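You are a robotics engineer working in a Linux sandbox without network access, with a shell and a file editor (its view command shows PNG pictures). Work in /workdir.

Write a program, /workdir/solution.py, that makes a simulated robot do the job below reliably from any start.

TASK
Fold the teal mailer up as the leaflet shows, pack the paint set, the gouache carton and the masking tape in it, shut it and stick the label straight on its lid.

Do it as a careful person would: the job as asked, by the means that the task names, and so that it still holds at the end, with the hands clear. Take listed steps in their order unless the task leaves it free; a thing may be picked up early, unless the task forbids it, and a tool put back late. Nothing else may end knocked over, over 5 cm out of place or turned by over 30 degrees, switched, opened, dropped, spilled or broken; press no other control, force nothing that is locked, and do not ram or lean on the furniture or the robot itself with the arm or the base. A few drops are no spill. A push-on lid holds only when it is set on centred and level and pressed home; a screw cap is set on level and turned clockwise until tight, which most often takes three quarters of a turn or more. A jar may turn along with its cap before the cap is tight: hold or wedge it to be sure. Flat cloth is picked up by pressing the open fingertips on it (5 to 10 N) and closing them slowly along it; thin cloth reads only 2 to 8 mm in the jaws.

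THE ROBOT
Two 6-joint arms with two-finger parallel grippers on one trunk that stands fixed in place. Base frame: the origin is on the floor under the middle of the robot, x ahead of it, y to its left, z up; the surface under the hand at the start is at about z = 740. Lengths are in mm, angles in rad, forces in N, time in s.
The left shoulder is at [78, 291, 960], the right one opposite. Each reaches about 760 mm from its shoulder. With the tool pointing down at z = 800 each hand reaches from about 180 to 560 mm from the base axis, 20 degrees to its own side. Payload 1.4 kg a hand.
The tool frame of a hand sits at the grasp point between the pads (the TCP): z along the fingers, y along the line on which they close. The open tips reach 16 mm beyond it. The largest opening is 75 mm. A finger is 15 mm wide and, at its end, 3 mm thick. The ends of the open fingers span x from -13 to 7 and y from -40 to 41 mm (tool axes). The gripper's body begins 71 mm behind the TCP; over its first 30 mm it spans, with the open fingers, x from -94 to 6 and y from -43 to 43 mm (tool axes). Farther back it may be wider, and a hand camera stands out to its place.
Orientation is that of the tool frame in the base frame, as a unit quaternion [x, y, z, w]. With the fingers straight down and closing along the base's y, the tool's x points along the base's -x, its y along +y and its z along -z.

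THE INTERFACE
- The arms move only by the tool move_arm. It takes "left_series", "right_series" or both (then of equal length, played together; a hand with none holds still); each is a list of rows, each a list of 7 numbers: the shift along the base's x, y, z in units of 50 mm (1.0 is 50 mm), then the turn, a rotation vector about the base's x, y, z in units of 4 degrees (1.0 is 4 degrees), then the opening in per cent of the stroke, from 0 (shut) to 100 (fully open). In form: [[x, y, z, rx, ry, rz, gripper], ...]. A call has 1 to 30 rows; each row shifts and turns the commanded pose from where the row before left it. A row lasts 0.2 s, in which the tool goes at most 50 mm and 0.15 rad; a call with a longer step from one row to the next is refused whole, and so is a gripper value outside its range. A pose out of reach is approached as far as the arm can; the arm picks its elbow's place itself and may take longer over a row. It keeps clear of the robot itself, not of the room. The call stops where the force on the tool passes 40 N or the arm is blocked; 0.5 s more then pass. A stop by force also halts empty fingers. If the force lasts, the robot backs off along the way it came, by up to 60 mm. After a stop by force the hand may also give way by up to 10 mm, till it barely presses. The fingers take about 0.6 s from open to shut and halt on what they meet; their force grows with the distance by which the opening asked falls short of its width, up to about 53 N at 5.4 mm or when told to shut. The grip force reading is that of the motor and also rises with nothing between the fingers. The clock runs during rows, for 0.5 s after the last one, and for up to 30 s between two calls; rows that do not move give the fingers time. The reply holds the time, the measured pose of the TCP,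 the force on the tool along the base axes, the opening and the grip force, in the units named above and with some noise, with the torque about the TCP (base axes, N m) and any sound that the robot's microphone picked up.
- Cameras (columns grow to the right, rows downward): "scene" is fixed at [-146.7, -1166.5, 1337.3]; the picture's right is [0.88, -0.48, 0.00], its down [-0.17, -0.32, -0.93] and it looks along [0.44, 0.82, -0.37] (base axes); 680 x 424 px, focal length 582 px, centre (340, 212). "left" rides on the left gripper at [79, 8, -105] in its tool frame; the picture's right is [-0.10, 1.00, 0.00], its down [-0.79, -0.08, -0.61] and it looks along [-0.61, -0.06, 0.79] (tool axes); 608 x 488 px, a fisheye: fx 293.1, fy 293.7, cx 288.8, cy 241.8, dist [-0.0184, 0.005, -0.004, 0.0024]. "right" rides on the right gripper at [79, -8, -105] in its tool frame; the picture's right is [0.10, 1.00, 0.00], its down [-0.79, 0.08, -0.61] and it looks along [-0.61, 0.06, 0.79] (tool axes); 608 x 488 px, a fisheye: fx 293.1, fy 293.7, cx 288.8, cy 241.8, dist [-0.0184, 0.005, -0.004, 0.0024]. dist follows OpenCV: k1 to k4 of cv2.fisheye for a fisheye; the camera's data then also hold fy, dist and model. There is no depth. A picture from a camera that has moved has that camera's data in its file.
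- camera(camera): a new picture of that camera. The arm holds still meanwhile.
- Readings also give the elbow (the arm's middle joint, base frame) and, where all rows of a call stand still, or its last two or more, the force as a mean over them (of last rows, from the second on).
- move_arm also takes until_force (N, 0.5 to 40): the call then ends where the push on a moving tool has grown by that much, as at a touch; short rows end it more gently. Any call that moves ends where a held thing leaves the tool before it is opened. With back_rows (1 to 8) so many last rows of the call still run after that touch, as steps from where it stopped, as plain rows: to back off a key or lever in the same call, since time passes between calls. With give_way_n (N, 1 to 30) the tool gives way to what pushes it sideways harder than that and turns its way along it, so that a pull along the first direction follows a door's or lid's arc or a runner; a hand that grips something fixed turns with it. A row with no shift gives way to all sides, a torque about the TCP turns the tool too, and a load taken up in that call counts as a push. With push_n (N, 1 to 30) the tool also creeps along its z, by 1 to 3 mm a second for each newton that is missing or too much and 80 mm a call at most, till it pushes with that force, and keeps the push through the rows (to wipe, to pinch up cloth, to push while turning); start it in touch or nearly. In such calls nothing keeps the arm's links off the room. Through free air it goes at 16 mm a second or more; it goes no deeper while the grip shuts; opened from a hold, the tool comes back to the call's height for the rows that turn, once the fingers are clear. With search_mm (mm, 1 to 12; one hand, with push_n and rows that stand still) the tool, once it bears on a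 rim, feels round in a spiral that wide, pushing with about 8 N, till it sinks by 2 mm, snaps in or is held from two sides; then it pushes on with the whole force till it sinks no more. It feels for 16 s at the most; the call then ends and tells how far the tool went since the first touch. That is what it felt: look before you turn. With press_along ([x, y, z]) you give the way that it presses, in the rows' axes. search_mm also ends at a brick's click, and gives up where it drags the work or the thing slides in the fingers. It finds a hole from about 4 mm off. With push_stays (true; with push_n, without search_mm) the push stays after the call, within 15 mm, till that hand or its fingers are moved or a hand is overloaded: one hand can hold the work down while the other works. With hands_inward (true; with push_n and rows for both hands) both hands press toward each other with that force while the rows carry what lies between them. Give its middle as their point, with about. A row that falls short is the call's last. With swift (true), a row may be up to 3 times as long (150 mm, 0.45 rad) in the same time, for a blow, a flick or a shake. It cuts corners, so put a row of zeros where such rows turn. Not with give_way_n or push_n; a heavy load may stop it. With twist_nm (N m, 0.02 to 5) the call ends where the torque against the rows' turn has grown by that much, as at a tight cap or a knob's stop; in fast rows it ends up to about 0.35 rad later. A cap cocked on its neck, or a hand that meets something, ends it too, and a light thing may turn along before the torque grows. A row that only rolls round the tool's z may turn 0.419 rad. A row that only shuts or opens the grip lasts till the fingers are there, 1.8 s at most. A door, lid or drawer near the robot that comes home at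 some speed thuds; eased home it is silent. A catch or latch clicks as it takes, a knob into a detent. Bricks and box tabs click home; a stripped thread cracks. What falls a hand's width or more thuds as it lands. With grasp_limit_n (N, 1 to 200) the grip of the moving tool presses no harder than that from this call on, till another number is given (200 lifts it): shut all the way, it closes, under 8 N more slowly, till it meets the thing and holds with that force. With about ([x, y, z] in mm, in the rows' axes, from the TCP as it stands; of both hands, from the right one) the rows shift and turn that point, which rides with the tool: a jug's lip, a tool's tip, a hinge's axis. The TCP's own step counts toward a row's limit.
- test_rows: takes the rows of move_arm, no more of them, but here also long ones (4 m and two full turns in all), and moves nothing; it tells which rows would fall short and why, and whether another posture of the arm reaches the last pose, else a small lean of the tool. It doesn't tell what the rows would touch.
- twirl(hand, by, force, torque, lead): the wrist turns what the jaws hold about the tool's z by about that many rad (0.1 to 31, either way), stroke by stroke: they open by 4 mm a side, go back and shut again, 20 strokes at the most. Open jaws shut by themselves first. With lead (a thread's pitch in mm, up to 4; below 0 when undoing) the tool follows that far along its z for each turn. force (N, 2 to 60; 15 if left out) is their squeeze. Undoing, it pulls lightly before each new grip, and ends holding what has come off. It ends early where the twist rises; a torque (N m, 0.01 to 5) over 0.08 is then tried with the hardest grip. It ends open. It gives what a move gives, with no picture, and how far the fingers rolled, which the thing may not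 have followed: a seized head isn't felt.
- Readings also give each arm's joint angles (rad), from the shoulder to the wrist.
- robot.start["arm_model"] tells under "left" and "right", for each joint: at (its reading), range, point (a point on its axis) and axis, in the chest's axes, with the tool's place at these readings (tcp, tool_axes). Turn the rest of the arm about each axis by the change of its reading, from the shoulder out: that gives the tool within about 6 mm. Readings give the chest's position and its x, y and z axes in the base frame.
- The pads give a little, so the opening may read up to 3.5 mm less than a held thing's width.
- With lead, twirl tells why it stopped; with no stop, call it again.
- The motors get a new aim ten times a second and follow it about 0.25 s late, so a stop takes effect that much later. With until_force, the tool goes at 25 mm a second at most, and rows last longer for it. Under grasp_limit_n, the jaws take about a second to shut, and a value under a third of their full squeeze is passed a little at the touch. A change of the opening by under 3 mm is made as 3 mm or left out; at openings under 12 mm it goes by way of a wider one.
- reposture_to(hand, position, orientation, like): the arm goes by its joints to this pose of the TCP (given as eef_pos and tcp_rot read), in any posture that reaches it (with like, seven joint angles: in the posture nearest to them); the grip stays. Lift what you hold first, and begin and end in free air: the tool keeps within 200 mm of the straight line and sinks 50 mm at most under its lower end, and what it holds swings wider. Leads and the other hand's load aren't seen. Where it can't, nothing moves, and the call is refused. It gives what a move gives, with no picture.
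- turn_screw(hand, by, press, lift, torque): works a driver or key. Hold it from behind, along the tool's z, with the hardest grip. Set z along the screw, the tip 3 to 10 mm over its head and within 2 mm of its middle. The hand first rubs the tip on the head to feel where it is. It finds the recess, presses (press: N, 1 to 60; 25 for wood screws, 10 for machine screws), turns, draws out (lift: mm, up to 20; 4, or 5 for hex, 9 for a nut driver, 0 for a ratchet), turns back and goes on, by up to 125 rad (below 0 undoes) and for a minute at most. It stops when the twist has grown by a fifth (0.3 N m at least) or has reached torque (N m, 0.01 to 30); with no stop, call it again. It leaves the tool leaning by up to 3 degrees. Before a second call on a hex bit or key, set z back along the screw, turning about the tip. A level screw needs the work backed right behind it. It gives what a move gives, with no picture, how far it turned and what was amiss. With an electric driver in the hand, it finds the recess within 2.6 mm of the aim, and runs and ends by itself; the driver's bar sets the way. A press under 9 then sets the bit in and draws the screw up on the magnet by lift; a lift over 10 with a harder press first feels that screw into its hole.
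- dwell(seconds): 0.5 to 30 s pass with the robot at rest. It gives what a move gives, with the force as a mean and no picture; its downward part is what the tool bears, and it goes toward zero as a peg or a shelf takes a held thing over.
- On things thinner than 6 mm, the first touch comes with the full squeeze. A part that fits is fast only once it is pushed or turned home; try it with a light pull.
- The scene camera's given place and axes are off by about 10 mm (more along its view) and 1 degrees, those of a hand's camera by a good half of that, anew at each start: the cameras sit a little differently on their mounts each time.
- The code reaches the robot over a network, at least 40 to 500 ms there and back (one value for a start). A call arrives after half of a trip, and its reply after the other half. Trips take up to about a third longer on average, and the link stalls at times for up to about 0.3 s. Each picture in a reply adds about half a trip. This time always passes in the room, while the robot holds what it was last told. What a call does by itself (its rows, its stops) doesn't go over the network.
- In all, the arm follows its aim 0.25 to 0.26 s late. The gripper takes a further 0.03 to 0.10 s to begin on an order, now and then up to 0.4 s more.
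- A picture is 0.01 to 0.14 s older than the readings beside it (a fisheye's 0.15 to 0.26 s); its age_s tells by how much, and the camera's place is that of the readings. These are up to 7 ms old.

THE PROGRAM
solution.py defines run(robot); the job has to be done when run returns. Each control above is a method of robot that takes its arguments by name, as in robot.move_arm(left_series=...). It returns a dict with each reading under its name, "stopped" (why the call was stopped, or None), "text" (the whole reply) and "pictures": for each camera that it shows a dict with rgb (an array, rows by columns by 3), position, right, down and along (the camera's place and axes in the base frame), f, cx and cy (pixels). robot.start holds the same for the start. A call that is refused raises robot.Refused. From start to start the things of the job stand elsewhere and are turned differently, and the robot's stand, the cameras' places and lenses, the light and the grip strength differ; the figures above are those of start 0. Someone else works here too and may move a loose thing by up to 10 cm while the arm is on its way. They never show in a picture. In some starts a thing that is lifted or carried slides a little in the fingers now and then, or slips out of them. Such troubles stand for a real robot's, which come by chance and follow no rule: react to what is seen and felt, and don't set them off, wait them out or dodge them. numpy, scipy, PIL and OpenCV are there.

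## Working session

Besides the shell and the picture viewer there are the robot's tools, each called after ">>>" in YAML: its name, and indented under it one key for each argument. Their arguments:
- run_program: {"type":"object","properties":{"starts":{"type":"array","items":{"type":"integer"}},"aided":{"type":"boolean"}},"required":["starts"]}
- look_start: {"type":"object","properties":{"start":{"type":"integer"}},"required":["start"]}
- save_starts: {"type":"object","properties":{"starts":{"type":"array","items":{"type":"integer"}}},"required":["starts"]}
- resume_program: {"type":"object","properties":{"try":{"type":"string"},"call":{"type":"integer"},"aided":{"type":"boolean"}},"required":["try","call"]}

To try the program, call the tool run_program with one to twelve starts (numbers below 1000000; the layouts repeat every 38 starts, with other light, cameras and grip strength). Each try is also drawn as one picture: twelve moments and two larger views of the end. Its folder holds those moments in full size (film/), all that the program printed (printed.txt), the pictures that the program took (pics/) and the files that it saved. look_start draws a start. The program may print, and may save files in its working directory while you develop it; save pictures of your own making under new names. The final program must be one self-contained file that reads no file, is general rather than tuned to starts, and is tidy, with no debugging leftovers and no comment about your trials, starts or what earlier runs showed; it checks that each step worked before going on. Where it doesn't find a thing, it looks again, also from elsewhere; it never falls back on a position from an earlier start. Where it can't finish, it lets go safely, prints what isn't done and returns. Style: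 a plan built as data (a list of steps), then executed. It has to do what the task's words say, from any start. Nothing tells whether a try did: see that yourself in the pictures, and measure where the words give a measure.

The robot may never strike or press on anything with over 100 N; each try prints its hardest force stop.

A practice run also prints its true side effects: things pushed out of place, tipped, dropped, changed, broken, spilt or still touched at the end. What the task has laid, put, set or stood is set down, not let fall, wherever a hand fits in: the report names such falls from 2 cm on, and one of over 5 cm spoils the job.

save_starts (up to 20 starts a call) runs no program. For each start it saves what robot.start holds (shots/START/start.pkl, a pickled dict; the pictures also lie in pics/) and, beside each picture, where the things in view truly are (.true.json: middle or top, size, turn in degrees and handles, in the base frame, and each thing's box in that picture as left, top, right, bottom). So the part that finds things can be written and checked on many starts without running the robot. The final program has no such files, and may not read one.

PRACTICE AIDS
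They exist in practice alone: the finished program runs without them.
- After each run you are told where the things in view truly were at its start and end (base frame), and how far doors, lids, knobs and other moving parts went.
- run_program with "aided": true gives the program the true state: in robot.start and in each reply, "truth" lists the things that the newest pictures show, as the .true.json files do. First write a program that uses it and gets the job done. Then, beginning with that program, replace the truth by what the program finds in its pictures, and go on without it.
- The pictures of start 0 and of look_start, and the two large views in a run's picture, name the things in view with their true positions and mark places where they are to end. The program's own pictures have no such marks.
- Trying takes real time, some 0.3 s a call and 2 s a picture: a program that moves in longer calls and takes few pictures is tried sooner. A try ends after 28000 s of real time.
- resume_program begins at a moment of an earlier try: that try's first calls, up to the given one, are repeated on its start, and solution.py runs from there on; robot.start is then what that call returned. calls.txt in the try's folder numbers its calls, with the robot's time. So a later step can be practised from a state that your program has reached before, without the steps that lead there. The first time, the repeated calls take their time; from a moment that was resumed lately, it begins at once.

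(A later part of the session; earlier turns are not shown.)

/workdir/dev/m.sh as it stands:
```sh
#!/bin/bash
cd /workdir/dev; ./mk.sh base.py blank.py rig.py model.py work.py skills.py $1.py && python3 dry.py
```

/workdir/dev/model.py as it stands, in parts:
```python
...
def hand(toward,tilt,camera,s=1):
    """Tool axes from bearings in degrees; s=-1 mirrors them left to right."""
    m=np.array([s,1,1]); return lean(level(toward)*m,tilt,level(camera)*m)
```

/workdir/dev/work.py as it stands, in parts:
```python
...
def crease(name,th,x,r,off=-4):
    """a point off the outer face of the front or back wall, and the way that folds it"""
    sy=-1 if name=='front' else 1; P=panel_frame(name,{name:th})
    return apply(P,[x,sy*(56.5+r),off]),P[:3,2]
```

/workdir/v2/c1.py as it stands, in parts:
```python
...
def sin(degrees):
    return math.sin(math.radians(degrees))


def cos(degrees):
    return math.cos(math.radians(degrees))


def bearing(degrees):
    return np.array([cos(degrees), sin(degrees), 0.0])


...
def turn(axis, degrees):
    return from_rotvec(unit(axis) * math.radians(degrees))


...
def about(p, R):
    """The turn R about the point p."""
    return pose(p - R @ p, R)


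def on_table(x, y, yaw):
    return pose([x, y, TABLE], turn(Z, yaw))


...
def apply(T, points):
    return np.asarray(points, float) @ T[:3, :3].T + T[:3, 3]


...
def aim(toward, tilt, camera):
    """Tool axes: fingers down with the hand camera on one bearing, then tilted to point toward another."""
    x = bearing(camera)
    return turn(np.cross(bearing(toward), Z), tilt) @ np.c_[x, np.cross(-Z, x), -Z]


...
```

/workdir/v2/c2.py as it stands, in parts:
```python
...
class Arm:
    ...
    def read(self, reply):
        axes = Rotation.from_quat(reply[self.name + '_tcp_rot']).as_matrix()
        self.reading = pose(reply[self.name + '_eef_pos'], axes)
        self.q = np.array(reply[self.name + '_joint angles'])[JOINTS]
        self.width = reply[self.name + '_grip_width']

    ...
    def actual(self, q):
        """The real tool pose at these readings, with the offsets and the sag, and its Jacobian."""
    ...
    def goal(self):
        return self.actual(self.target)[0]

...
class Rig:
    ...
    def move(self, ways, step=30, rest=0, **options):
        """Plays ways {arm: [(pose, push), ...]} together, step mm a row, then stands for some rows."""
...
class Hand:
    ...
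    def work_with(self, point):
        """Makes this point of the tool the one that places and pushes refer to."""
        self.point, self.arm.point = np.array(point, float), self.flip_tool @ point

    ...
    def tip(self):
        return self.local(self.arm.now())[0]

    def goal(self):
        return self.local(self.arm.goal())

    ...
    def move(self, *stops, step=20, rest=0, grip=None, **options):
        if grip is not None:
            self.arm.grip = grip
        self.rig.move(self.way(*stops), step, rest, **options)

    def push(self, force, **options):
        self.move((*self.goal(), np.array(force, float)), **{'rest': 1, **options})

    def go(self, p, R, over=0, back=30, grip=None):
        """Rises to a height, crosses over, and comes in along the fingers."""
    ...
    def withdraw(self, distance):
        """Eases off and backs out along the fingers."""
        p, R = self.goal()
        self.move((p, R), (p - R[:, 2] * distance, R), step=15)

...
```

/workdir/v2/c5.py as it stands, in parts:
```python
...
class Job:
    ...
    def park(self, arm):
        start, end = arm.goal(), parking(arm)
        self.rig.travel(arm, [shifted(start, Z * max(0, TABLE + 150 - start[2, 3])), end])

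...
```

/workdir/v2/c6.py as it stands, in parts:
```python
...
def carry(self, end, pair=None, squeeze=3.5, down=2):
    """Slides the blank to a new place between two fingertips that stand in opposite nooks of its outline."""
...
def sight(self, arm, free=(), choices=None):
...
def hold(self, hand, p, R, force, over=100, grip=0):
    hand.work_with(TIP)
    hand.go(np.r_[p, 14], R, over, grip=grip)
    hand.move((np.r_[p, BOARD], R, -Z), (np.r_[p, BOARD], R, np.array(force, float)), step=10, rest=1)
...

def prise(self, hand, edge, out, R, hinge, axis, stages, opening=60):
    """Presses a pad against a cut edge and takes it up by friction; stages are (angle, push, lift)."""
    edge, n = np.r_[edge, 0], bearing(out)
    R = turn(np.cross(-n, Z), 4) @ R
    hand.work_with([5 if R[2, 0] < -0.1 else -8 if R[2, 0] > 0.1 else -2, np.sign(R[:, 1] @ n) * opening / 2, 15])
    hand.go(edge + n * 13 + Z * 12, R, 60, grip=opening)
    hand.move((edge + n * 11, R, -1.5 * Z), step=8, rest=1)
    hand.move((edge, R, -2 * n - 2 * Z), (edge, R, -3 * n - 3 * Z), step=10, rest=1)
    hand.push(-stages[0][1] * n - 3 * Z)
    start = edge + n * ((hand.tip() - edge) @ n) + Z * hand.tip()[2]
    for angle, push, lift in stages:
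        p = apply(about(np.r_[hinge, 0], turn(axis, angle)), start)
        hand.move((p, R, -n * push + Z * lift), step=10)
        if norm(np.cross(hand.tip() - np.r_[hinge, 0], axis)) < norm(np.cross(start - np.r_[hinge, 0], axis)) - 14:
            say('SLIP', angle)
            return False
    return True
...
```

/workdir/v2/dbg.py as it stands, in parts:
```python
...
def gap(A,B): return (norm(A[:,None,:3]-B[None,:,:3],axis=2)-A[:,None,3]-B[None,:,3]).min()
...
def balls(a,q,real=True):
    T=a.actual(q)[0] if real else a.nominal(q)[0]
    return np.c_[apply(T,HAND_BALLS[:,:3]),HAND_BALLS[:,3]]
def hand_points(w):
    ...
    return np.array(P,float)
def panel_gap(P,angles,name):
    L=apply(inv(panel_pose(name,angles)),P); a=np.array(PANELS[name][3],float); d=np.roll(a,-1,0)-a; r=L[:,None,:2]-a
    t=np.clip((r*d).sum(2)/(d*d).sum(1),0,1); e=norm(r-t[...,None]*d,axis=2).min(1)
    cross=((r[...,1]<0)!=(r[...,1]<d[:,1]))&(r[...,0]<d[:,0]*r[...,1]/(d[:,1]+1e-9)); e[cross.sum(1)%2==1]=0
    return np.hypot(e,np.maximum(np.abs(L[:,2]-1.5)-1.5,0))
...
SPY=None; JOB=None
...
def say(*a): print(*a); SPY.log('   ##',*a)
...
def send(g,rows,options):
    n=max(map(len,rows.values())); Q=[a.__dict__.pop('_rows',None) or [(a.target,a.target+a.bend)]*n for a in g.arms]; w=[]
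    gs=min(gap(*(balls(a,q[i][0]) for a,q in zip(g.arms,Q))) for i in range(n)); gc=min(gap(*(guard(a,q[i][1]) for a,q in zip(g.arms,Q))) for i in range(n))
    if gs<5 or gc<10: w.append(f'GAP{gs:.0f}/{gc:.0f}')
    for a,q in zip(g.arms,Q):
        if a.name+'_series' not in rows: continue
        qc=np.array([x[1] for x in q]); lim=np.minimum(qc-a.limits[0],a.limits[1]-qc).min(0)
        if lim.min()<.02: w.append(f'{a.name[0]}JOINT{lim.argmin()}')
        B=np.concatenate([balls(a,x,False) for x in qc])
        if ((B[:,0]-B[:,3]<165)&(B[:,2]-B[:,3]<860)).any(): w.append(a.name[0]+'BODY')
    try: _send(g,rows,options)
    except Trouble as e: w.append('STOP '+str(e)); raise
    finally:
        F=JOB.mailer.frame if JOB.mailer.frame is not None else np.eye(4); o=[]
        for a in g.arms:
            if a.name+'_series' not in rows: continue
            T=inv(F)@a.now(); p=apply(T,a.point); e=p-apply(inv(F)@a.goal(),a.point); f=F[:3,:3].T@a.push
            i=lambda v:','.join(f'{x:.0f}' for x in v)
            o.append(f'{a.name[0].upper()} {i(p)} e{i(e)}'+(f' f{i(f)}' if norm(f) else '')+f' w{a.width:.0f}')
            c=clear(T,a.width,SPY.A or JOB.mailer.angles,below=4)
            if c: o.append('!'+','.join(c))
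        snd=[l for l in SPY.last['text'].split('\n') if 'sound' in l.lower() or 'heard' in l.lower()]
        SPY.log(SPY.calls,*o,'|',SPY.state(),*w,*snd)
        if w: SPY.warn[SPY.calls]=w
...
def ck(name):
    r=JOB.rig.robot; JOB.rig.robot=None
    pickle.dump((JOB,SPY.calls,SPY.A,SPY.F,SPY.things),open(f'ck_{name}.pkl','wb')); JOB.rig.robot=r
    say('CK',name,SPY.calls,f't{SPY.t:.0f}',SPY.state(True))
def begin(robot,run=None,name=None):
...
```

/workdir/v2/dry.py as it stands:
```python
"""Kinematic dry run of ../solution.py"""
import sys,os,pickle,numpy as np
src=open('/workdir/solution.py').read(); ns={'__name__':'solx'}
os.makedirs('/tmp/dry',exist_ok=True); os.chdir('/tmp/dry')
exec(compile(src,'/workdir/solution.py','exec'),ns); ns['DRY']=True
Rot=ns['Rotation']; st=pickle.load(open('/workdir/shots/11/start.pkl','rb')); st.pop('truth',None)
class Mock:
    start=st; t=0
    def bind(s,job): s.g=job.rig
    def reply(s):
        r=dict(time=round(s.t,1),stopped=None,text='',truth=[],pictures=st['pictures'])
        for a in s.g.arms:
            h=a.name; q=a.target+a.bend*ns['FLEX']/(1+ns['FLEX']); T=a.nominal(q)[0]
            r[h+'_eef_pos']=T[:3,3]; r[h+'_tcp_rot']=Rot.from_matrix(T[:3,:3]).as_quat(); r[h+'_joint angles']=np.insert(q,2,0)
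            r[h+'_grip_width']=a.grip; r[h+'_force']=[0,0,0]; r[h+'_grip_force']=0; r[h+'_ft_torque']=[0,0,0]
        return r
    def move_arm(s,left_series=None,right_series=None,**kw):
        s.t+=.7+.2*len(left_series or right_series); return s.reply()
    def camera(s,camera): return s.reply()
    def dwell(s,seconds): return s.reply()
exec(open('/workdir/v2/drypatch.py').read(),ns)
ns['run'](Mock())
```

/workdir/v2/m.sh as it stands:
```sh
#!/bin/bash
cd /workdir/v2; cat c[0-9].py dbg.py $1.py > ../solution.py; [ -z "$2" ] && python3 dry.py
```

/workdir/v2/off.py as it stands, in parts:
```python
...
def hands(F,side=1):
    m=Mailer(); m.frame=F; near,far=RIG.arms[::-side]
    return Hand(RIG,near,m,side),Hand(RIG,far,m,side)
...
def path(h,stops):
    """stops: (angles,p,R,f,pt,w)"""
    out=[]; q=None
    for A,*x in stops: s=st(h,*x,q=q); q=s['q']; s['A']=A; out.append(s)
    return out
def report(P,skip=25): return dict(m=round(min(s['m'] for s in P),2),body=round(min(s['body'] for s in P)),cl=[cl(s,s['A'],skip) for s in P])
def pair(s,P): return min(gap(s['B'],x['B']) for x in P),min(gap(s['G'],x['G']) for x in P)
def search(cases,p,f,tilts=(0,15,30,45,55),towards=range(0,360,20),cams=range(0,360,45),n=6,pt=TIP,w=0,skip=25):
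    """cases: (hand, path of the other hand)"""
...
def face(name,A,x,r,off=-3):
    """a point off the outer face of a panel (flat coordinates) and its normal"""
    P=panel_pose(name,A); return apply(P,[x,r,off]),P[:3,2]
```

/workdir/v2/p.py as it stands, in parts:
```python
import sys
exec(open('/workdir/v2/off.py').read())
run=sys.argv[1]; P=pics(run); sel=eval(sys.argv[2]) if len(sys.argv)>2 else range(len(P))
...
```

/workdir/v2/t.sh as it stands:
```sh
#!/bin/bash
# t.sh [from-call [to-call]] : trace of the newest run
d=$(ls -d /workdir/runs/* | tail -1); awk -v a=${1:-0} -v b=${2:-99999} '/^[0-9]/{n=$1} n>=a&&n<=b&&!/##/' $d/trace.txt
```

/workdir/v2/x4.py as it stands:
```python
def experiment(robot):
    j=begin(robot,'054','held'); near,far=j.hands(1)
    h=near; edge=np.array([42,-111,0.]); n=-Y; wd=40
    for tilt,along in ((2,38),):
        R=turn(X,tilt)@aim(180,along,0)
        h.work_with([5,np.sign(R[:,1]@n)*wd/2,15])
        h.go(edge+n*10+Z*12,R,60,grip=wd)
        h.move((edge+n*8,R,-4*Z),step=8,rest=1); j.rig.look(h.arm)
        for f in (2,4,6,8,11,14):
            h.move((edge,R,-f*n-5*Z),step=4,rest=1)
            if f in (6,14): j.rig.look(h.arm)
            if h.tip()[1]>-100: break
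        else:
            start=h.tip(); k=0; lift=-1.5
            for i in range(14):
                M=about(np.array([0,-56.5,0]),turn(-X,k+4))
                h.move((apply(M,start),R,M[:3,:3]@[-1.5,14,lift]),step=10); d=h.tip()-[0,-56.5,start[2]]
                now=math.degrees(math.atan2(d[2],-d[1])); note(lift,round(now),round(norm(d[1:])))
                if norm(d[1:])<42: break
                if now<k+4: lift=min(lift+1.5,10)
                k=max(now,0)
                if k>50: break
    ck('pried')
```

View /tmp/m.png

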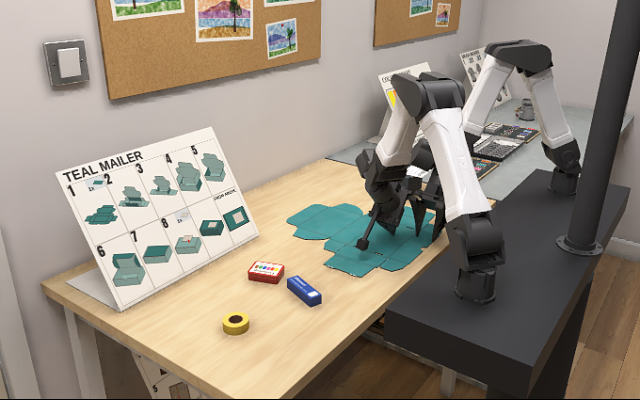

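```bash
cd /workdir/v2; python3 - <<'EOF'
s=open('dbg.py').read()
s=s.replace("def panel_gap(","""from scipy.spatial import cKDTree
import functools
@functools.lru_cache(None)
def cloud(w):
    P=list(hand_points(w))+[(x,y,z) for x in np.linspace(-94,6,11) for y in np.linspace(-43,43,10) for z in (-63,-76,-89,-102) if z in (-63,-102) or x in (-94,6) or abs(y)==43]
    P+=[(x,y,-122) for x in range(0,70,10) for y in (-10,10)]+[(x,y,z) for x in (62,75,88) for y in (-22,-11,0,11,22) for z in (-98,-114,-130)]
    P+=[(-44+33*cos(a),33*sin(a),z) for a in range(0,360,24) for z in range(-110,-200,-12)]
    P=np.array(P,float); return P,cKDTree(P)
def apart(A,wa,B,wb):
    return cloud(5*round(wa/5))[1].query(apply(inv(A)@B,cloud(5*round(wb/5))[0]),distance_upper_bound=60)[0].min().clip(0,60)-3
def panel_gap(""",1)
s=s.replace("gs=min(gap(*(balls(a,q[i][0]) for a,q in zip(g.arms,Q))) for i in range(n));","gs=min(apart(*[v for a,q in zip(g.arms,Q) for v in (a.actual(q[i][0])[0],a.grip)]) for i in range(n));")
s=s.replace("if gs<5 or gc<10","if gs<10 or gc<10")
open('dbg.py','w').write(s)
s=open('off.py').read()
s=s.replace("min(gap(s['B'],x['B']) for x in P)","min(apart(s['T'],s['w'],x['T'],x['w']) for x in P)")
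open('off.py','w').write(s)
EOF
python3 - <<'EOF'
exec(open('/workdir/v2/off.py').read())
for along,cam,wd in ((30,0,40),(15,0,40),(-25,0,40)):
    R=turn(X,7)@aim(180,along,cam); pt=np.array([5,np.sign(R[:,1]@-Y)*wd/2,15])
    cases=[]
    for cy in (0,-70):
        near,far=hands(on_table(400,cy,-90))
        P=path(near,[({'back':52,'front':a},face('front',{'front':a},35,-111,0)[0],R,(0,f,l),pt,wd) for a,f,l in ((0,14,0),(10,14,9),(30,12,4),(55,10,0))])
        print(along,cy,report(P)); cases.append((far,P))
    search(cases,[25,-20,7],[0,-6,-22],tilts=(30,45,55),towards=(280,300,320,340,0,20,40),cams=range(0,360,30),n=4)
EOF
```

```text
30 0 {'m': np.float64(0.75), 'body': 99, 'cl': [(21, 'fr'), (21, 'fr'), (22, 'fr'), (23, 'fr')]}
30 -70 {'m': np.float64(0.57), 'body': 99, 'cl': [(21, 'fr'), (21, 'fr'), (22, 'fr'), (23, 'fr')]}
18 (0, 45, 270) m0.86 body41 gap22 guard42 (5, 'ba')
16 (340, 55, 220) m0.58 body108 gap40 guard30 (3, 'li')
14 (340, 45, 220) m0.76 body110 gap28 guard9 (12, 'li')
7 (20, 45, 260) m0.86 body-6 gap2 guard47 (14, 'fr')
15 0 {'m': np.float64(0.97), 'body': 99, 'cl': [(24, 'fr'), (24, 'fr'), (25, 'fr'), (26, 'fr')]}
15 -70 {'m': np.float64(0.75), 'body': 99, 'cl': [(24, 'fr'), (24, 'fr'), (25, 'fr'), (26, 'fr')]}
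7 (340, 55, 220) m0.58 body108 gap29 guard2 (3, 'li')
4 (20, 55, 290) m0.75 body-8 gap-1 guard49 (6, 'fr')
4 (0, 45, 270) m0.86 body41 gap-1 guard9 (5, 'ba')
3 (20, 45, 260) m0.86 body-6 gap-2 guard12 (14, 'fr')
-25 0 {'m': np.float64(0.25), 'body': 99, 'cl': [(7, 'fr'), (7, 'fr'), (7, 'fr'), (9, 'fr')]}
-25 -70 {'m': np.float64(0.5), 'body': 99, 'cl': [(7, 'fr'), (7, 'fr'), (7, 'fr'), (9, 'fr')]}
2 (40, 45, 160) m0.67 body-3 gap-3 guard13 (4, 'fr')
-10 (40, 30, 160) m0.94 body22 gap-2 guard-15 (10, 'fr')
-17 (20, 45, 170) m0.74 body29 gap-3 guard-22 (5, 'fr')
-19 (20, 55, 290) m0.75 body-8 gap-2 guard-24 (6, 'fr')
```

```bash
cd /workdir/v2; sed -i "s/j=begin(robot,'054','held'); near,far=j.hands(1)/j=begin(robot,'054','s2'); near,far=j.hands(1); j.hold(far,[25,-22],aim(0,45,270),[0,-5,-22]); ck('held')/; s/((2,38),)/((6,30),)/; s/edge=np.array(\[42/edge=np.array([36/; s/range(14)/range(12)/" x4.py; ./m.sh x4
```

```text
CK held 68 t9 @=(400,5,742,-88,0)
CK pried 92 t35 @=(400,5,742,-88,0)
END 92 t35 @=(400,5,742,-88,0) []
```

>>> resume_program:
  try: "054_start11"
  call: 65
  aided: true

```text
start 11: the program ran to its end; ended at 180 s after 19 calls; force stops 0; side effects: pc mailer is still touched; picture: runs/056_start11/film.png
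truly, at the start (base frame, mm): teal mailer middle [424.0, 25.0, 741.0], turned -67.0 degrees; paint set middle [518.0, 330.0, 750.0], turned 20.0 degrees; teal mailer inside top [428.0, 27.0, 743.0], turned -67.0 degrees; gouache carton middle [405.0, 340.0, 751.0], turned 161.0 degrees; masking tape middle [441.0, 507.0, 749.0], turned 161.0 degrees; label middle [473.0, -305.0, 815.0], turned -85.0 degrees; teal mailer left inner wall middle [353.0, 193.0, 741.0], turned to 0.0 degrees (shut 90.0, open 0.0); sienna watercolour pan middle [393.0, -558.0, 752.0], turned -91.0 degrees; teal mailer left wall top middle [365.0, 165.0, 741.0], turned to 0.0 degrees (shut 90.0, open 0.0); teal mailer left outer wall middle [377.0, 136.0, 741.0], turned to -0.0 degrees (shut 90.0, open 0.0); lime watercolour pan middle [457.0, -557.0, 752.0], turned -84.0 degrees; rose watercolour pan middle [393.0, -603.0, 752.0], turned -90.0 degrees; teal mailer left front ear middle [303.0, 98.0, 741.0], turned to -0.0 degrees (shut 90.0, open 0.0); label feeder middle [523.0, -301.0, 777.0], turned -85.0 degrees; teal mailer left back ear middle [455.0, 163.0, 741.0], turned to 0.0 degrees (shut 90.0, open 0.0); grey watercolour pan middle [457.0, -605.0, 752.0], turned -93.0 degrees
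truly, at the end (base frame, mm): teal mailer middle [404.0, 6.0, 741.0], turned -88.0 degrees; paint set middle [518.0, 330.0, 750.0], turned 20.0 degrees; teal mailer inside top [408.0, 7.0, 743.0], turned -88.0 degrees; gouache carton middle [405.0, 340.0, 751.0], turned 161.0 degrees; masking tape middle [441.0, 507.0, 749.0], turned 161.0 degrees; label middle [473.0, -305.0, 815.0], turned -85.0 degrees; teal mailer front wall middle [320.0, 3.0, 742.0], turned to 0.9 degrees (shut 90.0, open 0.0); teal mailer back wall middle [488.0, 10.0, 742.0], turned to 0.0 degrees (shut 90.0, open 0.0); teal mailer right outer wall middle [409.0, -115.0, 742.0], turned to 0.1 degrees (shut 90.0, open 0.0); teal mailer right front ear middle [326.0, -111.0, 742.0], turned to 0.0 degrees (shut 90.0, open 0.0); teal mailer left outer wall middle [399.0, 127.0, 742.0], turned to 0.6 degrees (shut 90.0, open 0.0); teal mailer right wall top middle [410.0, -145.0, 742.0], turned to 0.2 degrees (shut 90.0, open 0.0); teal mailer left front ear middle [317.0, 118.0, 742.0], turned to 0.1 degrees (shut 90.0, open 0.0); teal mailer right back ear middle [491.0, -105.0, 742.0], turned to 0.1 degrees (shut 90.0, open 0.0); teal mailer left wall top middle [398.0, 158.0, 742.0], turned to 0.1 degrees (shut 90.0, open 0.0); teal mailer left back ear middle [482.0, 124.0, 742.0], turned to 0.1 degrees (shut 90.0, open 0.0)
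truly, parts that move: teal mailer left inner wall turns from 90 (shut) to 0 (open) degrees: 0 at the start, 0 to 0 on the way, 0 at the end; teal mailer left wall top turns from 90 (shut) to 0 (open) degrees: 0 at the start, 0 to 0.1 on the way, 0.1 at the end; teal mailer left outer wall turns from 90 (shut) to 0 (open) degrees: -0 at the start, -0 to 1.2 on the way, 0.6 at the end; teal mailer left front ear turns from 90 (shut) to 0 (open) degrees: -0 at the start, -0 to 0.1 on the way, 0.1 at the end; teal mailer left back ear turns from 90 (shut) to 0 (open) degrees: 0 at the start, 0 to 0.1 on the way, 0.1 at the end; teal mailer right back ear turns from 90 (shut) to 0 (open) degrees: 0 at the start, 0 to 0.1 on the way, 0.1 at the end; teal mailer back wall turns from 90 (shut) to 0 (open) degrees: -0 at the start, -0 to -0 on the way, 0 at the end; teal mailer right outer wall turns from 90 (shut) to 0 (open) degrees: -0 at the start, -0 to 0.3 on the way, 0.1 at the end
CK held 68 t161 Ol=1 @=(400,4,741,-88,0)
CK pried 84 t180 Ol=1 fr=1 @=(404,6,741,-88,0)
END 84 t180 Ol=1 fr=1 @=(404,6,741,-88,0) []
```

```bash
cd /workdir/v2; ./t.sh 68
```

```text
68 L 30,-20,10 e5,2,7 f-0,-5,-22 w0 | @=(400,4,741,-88,0)
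69 R 49,-122,38 e-2,2,-0 w40 | 
70 R 35,-119,12 e-1,2,0 w40 | 
71 R 40,-123,4 e4,-4,4 f0,0,-4 w40 | 
73 R 42,-120,4 e6,-9,4 f0,2,-5 w40 | 
74 R 42,-120,3 e6,-9,3 f0,4,-5 w40 | 
75 R 41,-107,4 e5,4,4 f0,6,-5 w41 | @=(400,5,741,-88,0)
77 R 42,-108,3 e6,3,3 f0,8,-5 w41 | 
78 R 42,-108,2 e6,3,2 f0,11,-5 w41 | 
79 R 44,-109,2 e8,2,2 f0,14,-5 w41 | 
81 R 44,-110,1 e0,-1,-4 f-2,14,-2 w41 | fr=1
   # -1.5 -1 53
82 R 44,-109,2 e0,-1,-4 f-2,14,-1 w41 | 
   # 0.0 0 53
83 R 45,-109,2 e1,-1,-3 f-2,14,1 w41 | fr=2 @=(401,5,741,-88,0)
   # 1.5 1 53
84 R 8,4,64 e-36,112,59 f-1,14,2 w40 | fr=1 @=(404,6,741,-88,0)
   # 3.0 134 87
```

```bash
cd /workdir/runs; for r in 025 026 027 028 029 030 031 032 033 034 035 036; do d=$(ls -d ${r}_* | head -1); echo "== $d $(ls $d | grep ck_ | tr '\n' ' ')"; cut -c1-420 $d/printed.txt | tail -4; done 2>/dev/null | cut -c1-420 | head -60
```

```text
== 025_start13 
  File "solution.py", line 197, in move
    if e>3: raise Trouble(f'{h} hand cannot reach {T[:3,3].round()} {e:.0f} {q.round(2)}')
            ^^^^^^^^^^^^^^^^^^^^^^^^^^^^^^^^^^^^^^^^^^^^^^^^^^^^^^^^^^^^^^^^^^^^^^^^^^^^^^
<run_path>.Trouble: right hand cannot reach [ 533. -113.  756.] 14 [0.3 1.5 0.3 1.3 1.4 0.3]
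== 026_start13 ck_back.pkl ck_wing.pkl 
108 123.7 @[360, -37, 741] -88 t0
 123.7 @[360, -37, 741] -88 t0
free 125.7 @[360, -37, 741] -88 t0
CK back 78
== 027_start13 
4 [10.23, 0.01] 0.146 1.35
5 [8.09, -0.04] 0.083 0.61
[[-1.6 -0.9 -1.3 -1.7 -0.9 -1.8 -2.1 -0.8 -1.7  1.9  0.2  1.   2.   1.6  0.3  2.4  0.7  0.2 14.8 15.3 14.  13.1 15.4 17.3 18.5 14.9 15.4  4.  -0.4 -1.9  2.9 -1.7  0.7  3.1  4.1  1.2]
 [16.6 13.2 17.7 12.5  7.6 22.4 24.2  7.8 18.7  8.6 22.3 20.7  7.4 12.3 24.8  8.2 20.7 24.6 32.8 24.1 24.7 29.7 20.6 23.1 15.5 26.4 27.2  0.5 30.5 35.2  2.  36.  30.5  1.5  1.6 29. ]]
== 028_start13 ck_back.pkl ck_start.pkl ck_wing.pkl 
108 123.5 @[349, -31, 741] -88 t0
 123.5 @[349, -31, 741] -88 t0
free 125.5 @[349, -31, 741] -88 t0
CK back 78
== 029_start13 
in [113.5 149.9   1.4] [ 62.7 179.8  12.7] [-3.9 -3.8  1.6]
up [102.9 155.8  31.4] [ 1.8  0.7 -0.1]
up 100.8 @[348, -31, 742] -88 t0
free 102.3 @[348, -31, 742] -88 t0
== 030_start13 
   free 124.7 @[348, -31, 742] -88 t0
7 3 7
  down 2.0 z 1.3 4.7;  meet -0.6 z -0.9 1.9;  in -5.8 z 0.5 4.7;  up -6.5 z 8.6 18.6;up 134.4 @[349, -32, 742] -88 t0 rlw=11
   free 135.9 @[349, -33, 742] -88 t0
== 031_start13 ck_back.pkl ck_wing.pkl 
108 125.7 @[349, -31, 741] -88 t0
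 125.7 @[349, -31, 741] -88 t0
free 127.7 @[349, -31, 741] -88 t0
CK back 78
== 032_start13 
  File "solution.py", line 207, in move
    if e>3: raise Trouble(f'{h} hand cannot reach {T[:3,3].round()} {e:.0f} {q.round(2)}')
            ^^^^^^^^^^^^^^^^^^^^^^^^^^^^^^^^^^^^^^^^^^^^^^^^^^^^^^^^^^^^^^^^^^^^^^^^^^^^^^
<run_path>.Trouble: right hand cannot reach [ 535. -100.  761.] 4 [0.3 1.6 0.1 1.5 1.5 0.7]
== 033_start13 ck_wing.pkl 
  35 -8.2 z 5.4 2.5 a=6.3 [ 8.1 -0.5] moved [ 0. -0.]
  40 -8.5 z 4.2 1.9 a=5.0 [12.2  0.1] moved [-2.6  2.1]
   free 114.9 @[348, -31, 742] -88 t0
CK wing 77
== 034_start13 ck_front.pkl ck_wing.pkl 
9.6: -8.9 z129.3 a=0 [0.5 0.5]; STOP 151.1 None ['right hand out of reach, approached as far as the arm can: row 1 (row 1: the arm would meet the other arm; short by 19.0 mm and 0.07 rad)']
10.4: -8.9 z129.3 a=0 [ 0.2 -1. ]; STOP 152.1 None ['right hand out of reach, approached as far as the arm can: row 1 (row 1: the arm would meet the other arm; short by 30.0 mm and 0.052 rad)']
   free 152.1 @[349, -32, 741] -88 t0
CK front 100
== 035_start13 ck_ear.pkl 
  File "solution.py", line 207, in move
    if e>3: raise Trouble(f'{h} hand cannot reach {T[:3,3].round()} {e:.0f} {q.round(2)}')
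            ^^^^^^^^^^^^^^^^^^^^^^^^^^^^^^^^^^^^^^^^^^^^^^^^^^^^^^^^^^^^^^^^^^^^^^^^^^^^^^
<run_path>.Trouble: right hand cannot reach [256. -49. 759.] 9 [ 0.6  0.5  2.7 -0.4  1.1  2.1]
== 036_start13 
-3 [151.5 -96.6   2.4] [-2.2 -3.7  7.4] [-0.12, 0.03, 0.03]
STOP 132.7 None ["right hand out of reach, approached as far as the arm can: row 3 (row 3: the arm would meet the robot's body; short by 15.0 mm and 0.0 rad)"]
STOP 133.6 None ["right hand out of reach, approached as far as the arm can: row 1 (row 1: the arm would meet the robot's body; short by 22.0 mm and 0.0 rad)"]
25 [164.2 -95.4  41.8] [ 0.1 -0.5  1. ] [0.03, 0.0, 0.03]
```

```bash
cd /workdir/v2; cat > x5.py <<'EOF'
def experiment(robot):
    j=begin(robot,'054','s2'); near,far=j.hands(1); j.hold(far,[20,35],aim(340,50,250),[0,-2,-22])
    h=near; edge=np.array([36,-111,0.]); n=-Y; wd=70
    for tilt,along,P in ((4,0,6),(10,0,6),(4,25,6),(20,0,6),(4,-12,6),(4,0,9)):
        R=turn(X,tilt)@aim(180,along,0)
        h.work_with([5 if along>0 else -8 if along<0 else -2,np.sign(R[:,1]@n)*wd/2,15])
        h.go(edge+n*9+Z*12,R,40,grip=wd)
        h.move((edge+n*8,R,-4*Z),(edge,R,-3*n-4*Z),(edge,R,-6*n-4*Z),step=4,rest=1)
        h.push(-P*n-3*Z); s=h.tip(); out=[]
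        for lift in np.arange(0,12,1.):
            h.move((s+Z*SPY.A.get('front',0),R,-P*n+Z*lift)); p=h.tip(); out.append(round(SPY.A.get('front',0),1))
            if p[1]-s[1]>8: break
        say(tilt,along,P,s,out)
        h.move((edge+n*10+Z*20,R))
    ck('pried')
EOF
./m.sh x5 | tail -1
```

```text
END 170 t128 @=(400,5,742,-88,0) [(69, ['GAP31/-29']), (73, ['GAP19/7']), (74, ['GAP19/7']), (75, ['GAP19/6']), (76, ['GAP19/5']), (77, ['GAP19/5']), (78, ['GAP19/4']), (79, ['GAP19/3'])]
```

```bash
cd /workdir/v2; python3 - <<'EOF'
exec(open('/workdir/v2/off.py').read())
near,far=hands(on_table(400,5,-88))
S=[]
for tilt,along in ((4,0),(4,25),(20,0),(4,-12)):
    R=turn(X,tilt)@aim(180,along,0); pt=np.array([0,np.sign(R[:,1]@-Y)*35,15])
    S+=[({},[36,-111,z],R,(0,9,l),pt,70) for z,l in ((0,-3),(10,8))]
P=path(near,S); print(report(P))
search([(far,P)],[15,35,7],[0,-2,-22],tilts=(45,55),towards=(280,300,320,340,0,20,40),cams=range(0,360,30),n=4)
EOF
```

```text
{'m': np.float64(0.64), 'body': 99, 'cl': [(25, 'fr'), (35, 'fr'), (20, 'fr'), (30, 'fr'), (24, 'table'), (34, 'table'), (20, 'fr'), (29, 'fr')]}
3 (40, 55, 310) m0.65 body28 gap-2 guard-1 (14, 'Ol')
2 (20, 55, 290) m0.92 body64 gap-2 guard-3 (14, 'BEl')
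-1 (0, 55, 270) m0.68 body110 gap-1 guard-6 (14, 'ba')
-3 (20, 55, 110) m0.11 body34 gap-2 guard-4 (14, 'fr')
```

```bash
cd /workdir/v2; python3 - <<'EOF'
s=open('c6.py').read()
s=s[:s.index('def prise(')]+'''def prise(self, hand, edge, out, hinge, camera, push, top, lift=2.0, opening=70, tilt=5, along=0):
    """Presses a pad against a cut edge and takes it up by friction about a crease."""
    edge, hinge, n = np.r_[edge, 0], np.r_[hinge, 0], bearing(out)
    axis = np.cross(n, Z)
    R = turn(-axis, tilt) @ aim(camera + 180, along, camera)
    hand.work_with([5 if along > 0 else -2, np.sign(R[:, 1] @ n) * opening / 2, 15])
    hand.go(edge + n * 10 + Z * 10, R, 60, grip=opening)
    hand.move((edge + n * 9, R, -3 * Z), (edge, R, -3 * n - 3 * Z), (edge, R, -5 * n - 3 * Z), step=4, rest=1)
    hand.push(-push * n - 3 * Z)
    start = edge + n * ((hand.tip() - edge) @ n) + Z * hand.tip()[2]
    stops = [(apply(about(hinge, turn(axis, a)), start), R,
              -n * np.interp(a, [12, 45], [push, 3.5]) + Z * np.interp(a, [1, 6, 30], [0, lift, 0]))
             for a in [1, 6, 12, *np.linspace(20, top, 5)]]
    hand.move(*stops, step=5, rest=1)
    return hand.tip()
Job.prise = prise
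'''
open('c6.py','w').write(s)
EOF
cat > x6.py <<'EOF'
def off(h): p,R=h.goal(); h.move((h.tip()+[10,0,0],R),(p+[40,0,20],R),rest=1)
def experiment(robot):
    j=begin(robot,'054','s2'); near,far=j.hands(1); j.hold(far,[-10,0],aim(0,45,270),[2,0,-20])
    j.prise(near,[208,0],0,[93.2,0],270,8,45); off(near); ck('side')
    far.withdraw(15); j.hold(far,[-10,-40],aim(0,45,270),[2,0,-20],over=0)
    j.prise(near,[141.9,-80],0,[89.9,-80],270,7,60); off(near); ck('fear')
    far.withdraw(15); j.hold(far,[-10,40],aim(0,45,270),[2,0,-20],over=0)
    j.prise(near,[141.9,80],0,[89.9,80],270,5,60); off(near); ck('bear')
    j.park(far.arm); near,far=j.hands(-1); j.hold(far,[-10,0],aim(0,45,270),[2,0,-20])
    j.prise(near,[208,0],0,[93.2,0],270,5,45); off(near); ck('side2')
EOF
./m.sh x6 | tail -1
```

```text
END 104 t94 @=(400,5,742,-88,0) []
```

>>> resume_program:
  try: "054_start11"
  call: 65
  aided: true

```text
start 11: the program ran to its end; ended at 245 s after 39 calls; force stops 0; side effects: pc mailer is still touched; picture: runs/057_start11/film.png
truly, at the start (base frame, mm): teal mailer middle [424.0, 25.0, 741.0], turned -67.0 degrees; paint set middle [518.0, 330.0, 750.0], turned 20.0 degrees; teal mailer inside top [428.0, 27.0, 743.0], turned -67.0 degrees; gouache carton middle [405.0, 340.0, 751.0], turned 161.0 degrees; masking tape middle [441.0, 507.0, 749.0], turned 161.0 degrees; label middle [473.0, -305.0, 815.0], turned -85.0 degrees; teal mailer left inner wall middle [353.0, 193.0, 741.0], turned to 0.0 degrees (shut 90.0, open 0.0); sienna watercolour pan middle [393.0, -558.0, 752.0], turned -91.0 degrees; teal mailer left wall top middle [365.0, 165.0, 741.0], turned to 0.0 degrees (shut 90.0, open 0.0); teal mailer left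 outer wall middle [377.0, 136.0, 741.0], turned to -0.0 degrees (shut 90.0, open 0.0); lime watercolour pan middle [457.0, -557.0, 752.0], turned -84.0 degrees; rose watercolour pan middle [393.0, -603.0, 752.0], turned -90.0 degrees; teal mailer left front ear middle [303.0, 98.0, 741.0], turned to -0.0 degrees (shut 90.0, open 0.0); label feeder middle [523.0, -301.0, 777.0], turned -85.0 degrees; teal mailer left back ear middle [455.0, 163.0, 741.0], turned to 0.0 degrees (shut 90.0, open 0.0); grey watercolour pan middle [457.0, -605.0, 752.0], turned -93.0 degrees
truly, at the end (base frame, mm): teal mailer middle [398.0, 6.0, 741.0], turned -88.0 degrees; paint set middle [518.0, 330.0, 750.0], turned 20.0 degrees; teal mailer inside top [402.0, 6.0, 743.0], turned -88.0 degrees; gouache carton middle [405.0, 340.0, 751.0], turned 161.0 degrees; masking tape middle [441.0, 507.0, 749.0], turned 161.0 degrees; label middle [473.0, -305.0, 815.0], turned -85.0 degrees; teal mailer front wall middle [314.0, 3.0, 742.0], turned to 0.0 degrees (shut 90.0, open 0.0); teal mailer back wall middle [482.0, 8.0, 741.0], turned to 0.0 degrees (shut 90.0, open 0.0); teal mailer right outer wall middle [401.0, -115.0, 744.0], turned to 5.9 degrees (shut 90.0, open 0.0); teal mailer left inner wall middle [392.0, 186.0, 759.0], turned to 0.0 degrees (shut 90.0, open 0.0); teal mailer left wall top middle [393.0, 156.0, 753.0], turned to -0.3 degrees (shut 90.0, open 0.0); teal mailer right back ear middle [484.0, -101.0, 756.0], turned to 36.9 degrees (shut 90.0, open 0.0); teal mailer right front ear middle [318.0, -108.0, 753.0], turned to 28.6 degrees (shut 90.0, open 0.0); teal mailer left outer wall middle [394.0, 126.0, 747.0], turned to 11.5 degrees (shut 90.0, open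 0.0); teal mailer right wall top middle [402.0, -146.0, 748.0], turned to 13.1 degrees (shut 90.0, open 0.0); teal mailer left front ear middle [311.0, 118.0, 742.0], turned to 0.1 degrees (shut 90.0, open 0.0)
truly, parts that move: teal mailer left inner wall turns from 90 (shut) to 0 (open) degrees: 0 at the start, 0 to 12.1 on the way, 0 at the end; teal mailer left wall top turns from 90 (shut) to 0 (open) degrees: 0 at the start, -0.3 to 13.1 on the way, -0.3 at the end; teal mailer left outer wall turns from 90 (shut) to 0 (open) degrees: -0 at the start, -0 to 36.4 on the way, 11.5 at the end; teal mailer left front ear turns from 90 (shut) to 0 (open) degrees: -0 at the start, -0 to 0.1 on the way, 0.1 at the end; teal mailer left back ear turns from 90 (shut) to 0 (open) degrees: 0 at the start, 0 to 0 on the way, 0 at the end; teal mailer right inner wall turns from 90 (shut) to 0 (open) degrees: 0 at the start, -0.4 to 12 on the way, -0.4 at the end; teal mailer right front ear turns from 90 (shut) to 0 (open) degrees: -0 at the start, -0 to 62.5 on the way, 28.6 at the end; teal mailer right wall top turns from 90 (shut) to 0 (open) degrees: 0.3 at the start, 0.2 to 34.5 on the way, 13.1 at the end
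CK side 74 t176 Ol=1 Or=6 Tr=13 @=(400,4,741,-88,0)
CK fear 84 t196 Ol=1 FEr=29 Or=6 Tr=13 @=(400,4,741,-88,0)
CK bear 94 t218 Ol=1 FEr=29 Or=6 BEr=37 Tr=13 @=(400,4,741,-88,0)
CK side2 104 t245 Ol=12 FEr=29 Or=6 BEr=37 Tr=13 @=(398,6,741,-88,0)
END 104 t245 Ol=12 FEr=29 Or=6 BEr=37 Tr=13 @=(398,6,741,-88,0) []
```

```bash
cd /workdir/v2; ./t.sh 68 | grep -v "w0 |"
```

```text
69 R 220,1,39 e-0,1,-1 w70 | 
70 R 218,1,10 e0,1,0 w70 | 
71 R 207,1,3 e-1,1,3 f-5,0,-3 w70 | 
72 R 207,1,3 e-1,1,3 f-8,-0,-3 w71 | 
73 R 163,0,81 e-9,0,-2 f-4,-0,0 w70 | Or=26 Tr=34 Ir=12
74 R 211,1,102 e-1,1,-1 w70 | Or=6 Tr=13 Ir=0
79 R 154,-80,41 e-0,-0,1 w70 | 
80 R 152,-79,9 e0,1,-1 w70 | 
81 R 141,-80,2 e-1,-0,2 f-5,0,-3 w70 | 
82 R 141,-80,2 e-1,0,2 f-7,-0,-3 w71 | 
83 R 114,-81,50 e1,-1,4 f-4,-0,0 w70 | FEr=62
84 R 156,-77,64 e2,3,-1 w70 | FEr=29
89 R 155,81,39 e1,1,-1 w70 | 
90 R 154,81,9 e2,1,-1 w70 | 
91 R 143,81,2 e1,1,2 f-5,0,-3 w70 | 
92 R 142,82,2 e0,2,2 f-5,0,-3 w70 | 
93 R 103,81,53 e-11,1,7 f-4,-0,0 w70 | BEr=77
94 R 155,79,65 e1,-1,-2 w70 | BEr=37
99 L -220,1,40 e1,1,0 w70 | 
100 L -218,2,10 e0,2,-0 w70 | 
101 L -207,1,2 e1,1,2 f5,-0,-3 w71 | 
102 L -207,1,2 e1,1,2 f5,-0,-3 w71 | 
103 L -169,-0,85 e4,-0,3 f4,0,0 w70 | Il=12 Tl=13 Ol=36
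104 L -213,1,101 e-0,1,-1 w70 | Il=0 Tl=0 Ol=12
```

```bash
cd /workdir/v2; cat > x7.py <<'EOF'
def off(h,d): p,R=h.goal(); h.move((h.tip()+d*10,R),(p+d*40+Z*20,R),rest=1)
def experiment(robot):
    j=begin(robot,'054','s2'); Rh,Lh=j.hands(1)
    j.carry(on_table(377,-22,-45)); j.carry(on_table(380,-36,0))
    j.park(Lh.arm); Rh.go([0,-40,130],aim(0,0,210),back=0); j.sight(Rh.arm); j.park(Rh.arm); ck('w')
    j.hold(Lh,[24,-22],aim(270,50,180),[0,-5,-22]); ck('held')
    j.prise(Rh,[26,-111],270,[26,-56.5],180,14,60,lift=6,opening=35,tilt=8); off(Rh,-Y); ck('front')
EOF
./m.sh x7; grep -v '##' /tmp/dry/trace.txt | tail -12
```

```text
CK w 80 t39 @=(400,5,742,-88,0)
CK held 83 t48 @=(400,5,742,-88,0)
CK front 89 t62 @=(400,5,742,-88,0)
END 89 t62 @=(400,5,742,-88,0) []
78 L -108,366,205 e0,0,0 w0 | 
79 R 0,-40,130 e0,0,0 w0 | 
80 R -108,-294,205 e0,0,0 w0 | 
81 L 24,1,33 e0,0,0 w0 | 
82 L 24,-22,14 e0,0,0 w0 | 
83 L 24,-22,3 e-0,-0,0 f0,-5,-22 w0 | 
84 R 26,-125,40 e0,0,0 w35 | 
85 R 26,-121,10 e0,0,0 w35 | 
86 R 26,-111,-0 e-0,0,-0 f0,5,-3 w35 | 
87 R 26,-111,-0 e0,0,0 f0,14,-3 w35 | 
88 R 26,-84,47 e-0,0,0 f0,4,0 w35 | 
89 R 26,-124,67 e0,0,0 w35 | 
```

```bash
cd /workdir; ls; ls v2; wc -l v2/*.py; cat v2/x7.py
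```

```text
__pycache__
dev
pics
runs
shots
solution.py
start0
v2
c1.py
c2.py
c3.py
c4.py
c5.py
c6.py
dbg.py
dry.py
drypatch.py
lib.py
m.sh
off.py
p.py
t.sh
x1.py
x2.py
x3.py
x4.py
x5.py
x6.py
x7.py
  142 v2/c1.py
  249 v2/c2.py
  180 v2/c3.py
   62 v2/c4.py
   55 v2/c5.py
   89 v2/c6.py
  124 v2/dbg.py
   22 v2/dry.py
    4 v2/drypatch.py
   14 v2/lib.py
   59 v2/off.py
    7 v2/p.py
    8 v2/x1.py
   11 v2/x2.py
   20 v2/x3.py
   23 v2/x4.py
   15 v2/x5.py
   10 v2/x6.py
    7 v2/x7.py
 1101 total
def off(h,d): p,R=h.goal(); h.move((h.tip()+d*10,R),(p+d*40+Z*20,R),rest=1)
def experiment(robot):
    j=begin(robot,'054','s2'); Rh,Lh=j.hands(1)
    j.carry(on_table(377,-22,-45)); j.carry(on_table(380,-36,0))
    j.park(Lh.arm); Rh.go([0,-40,130],aim(0,0,210),back=0); j.sight(Rh.arm); j.park(Rh.arm); ck('w')
    j.hold(Lh,[24,-22],aim(270,50,180),[0,-5,-22]); ck('held')
    j.prise(Rh,[26,-111],270,[26,-56.5],180,14,60,lift=6,opening=35,tilt=8); off(Rh,-Y); ck('front')
```

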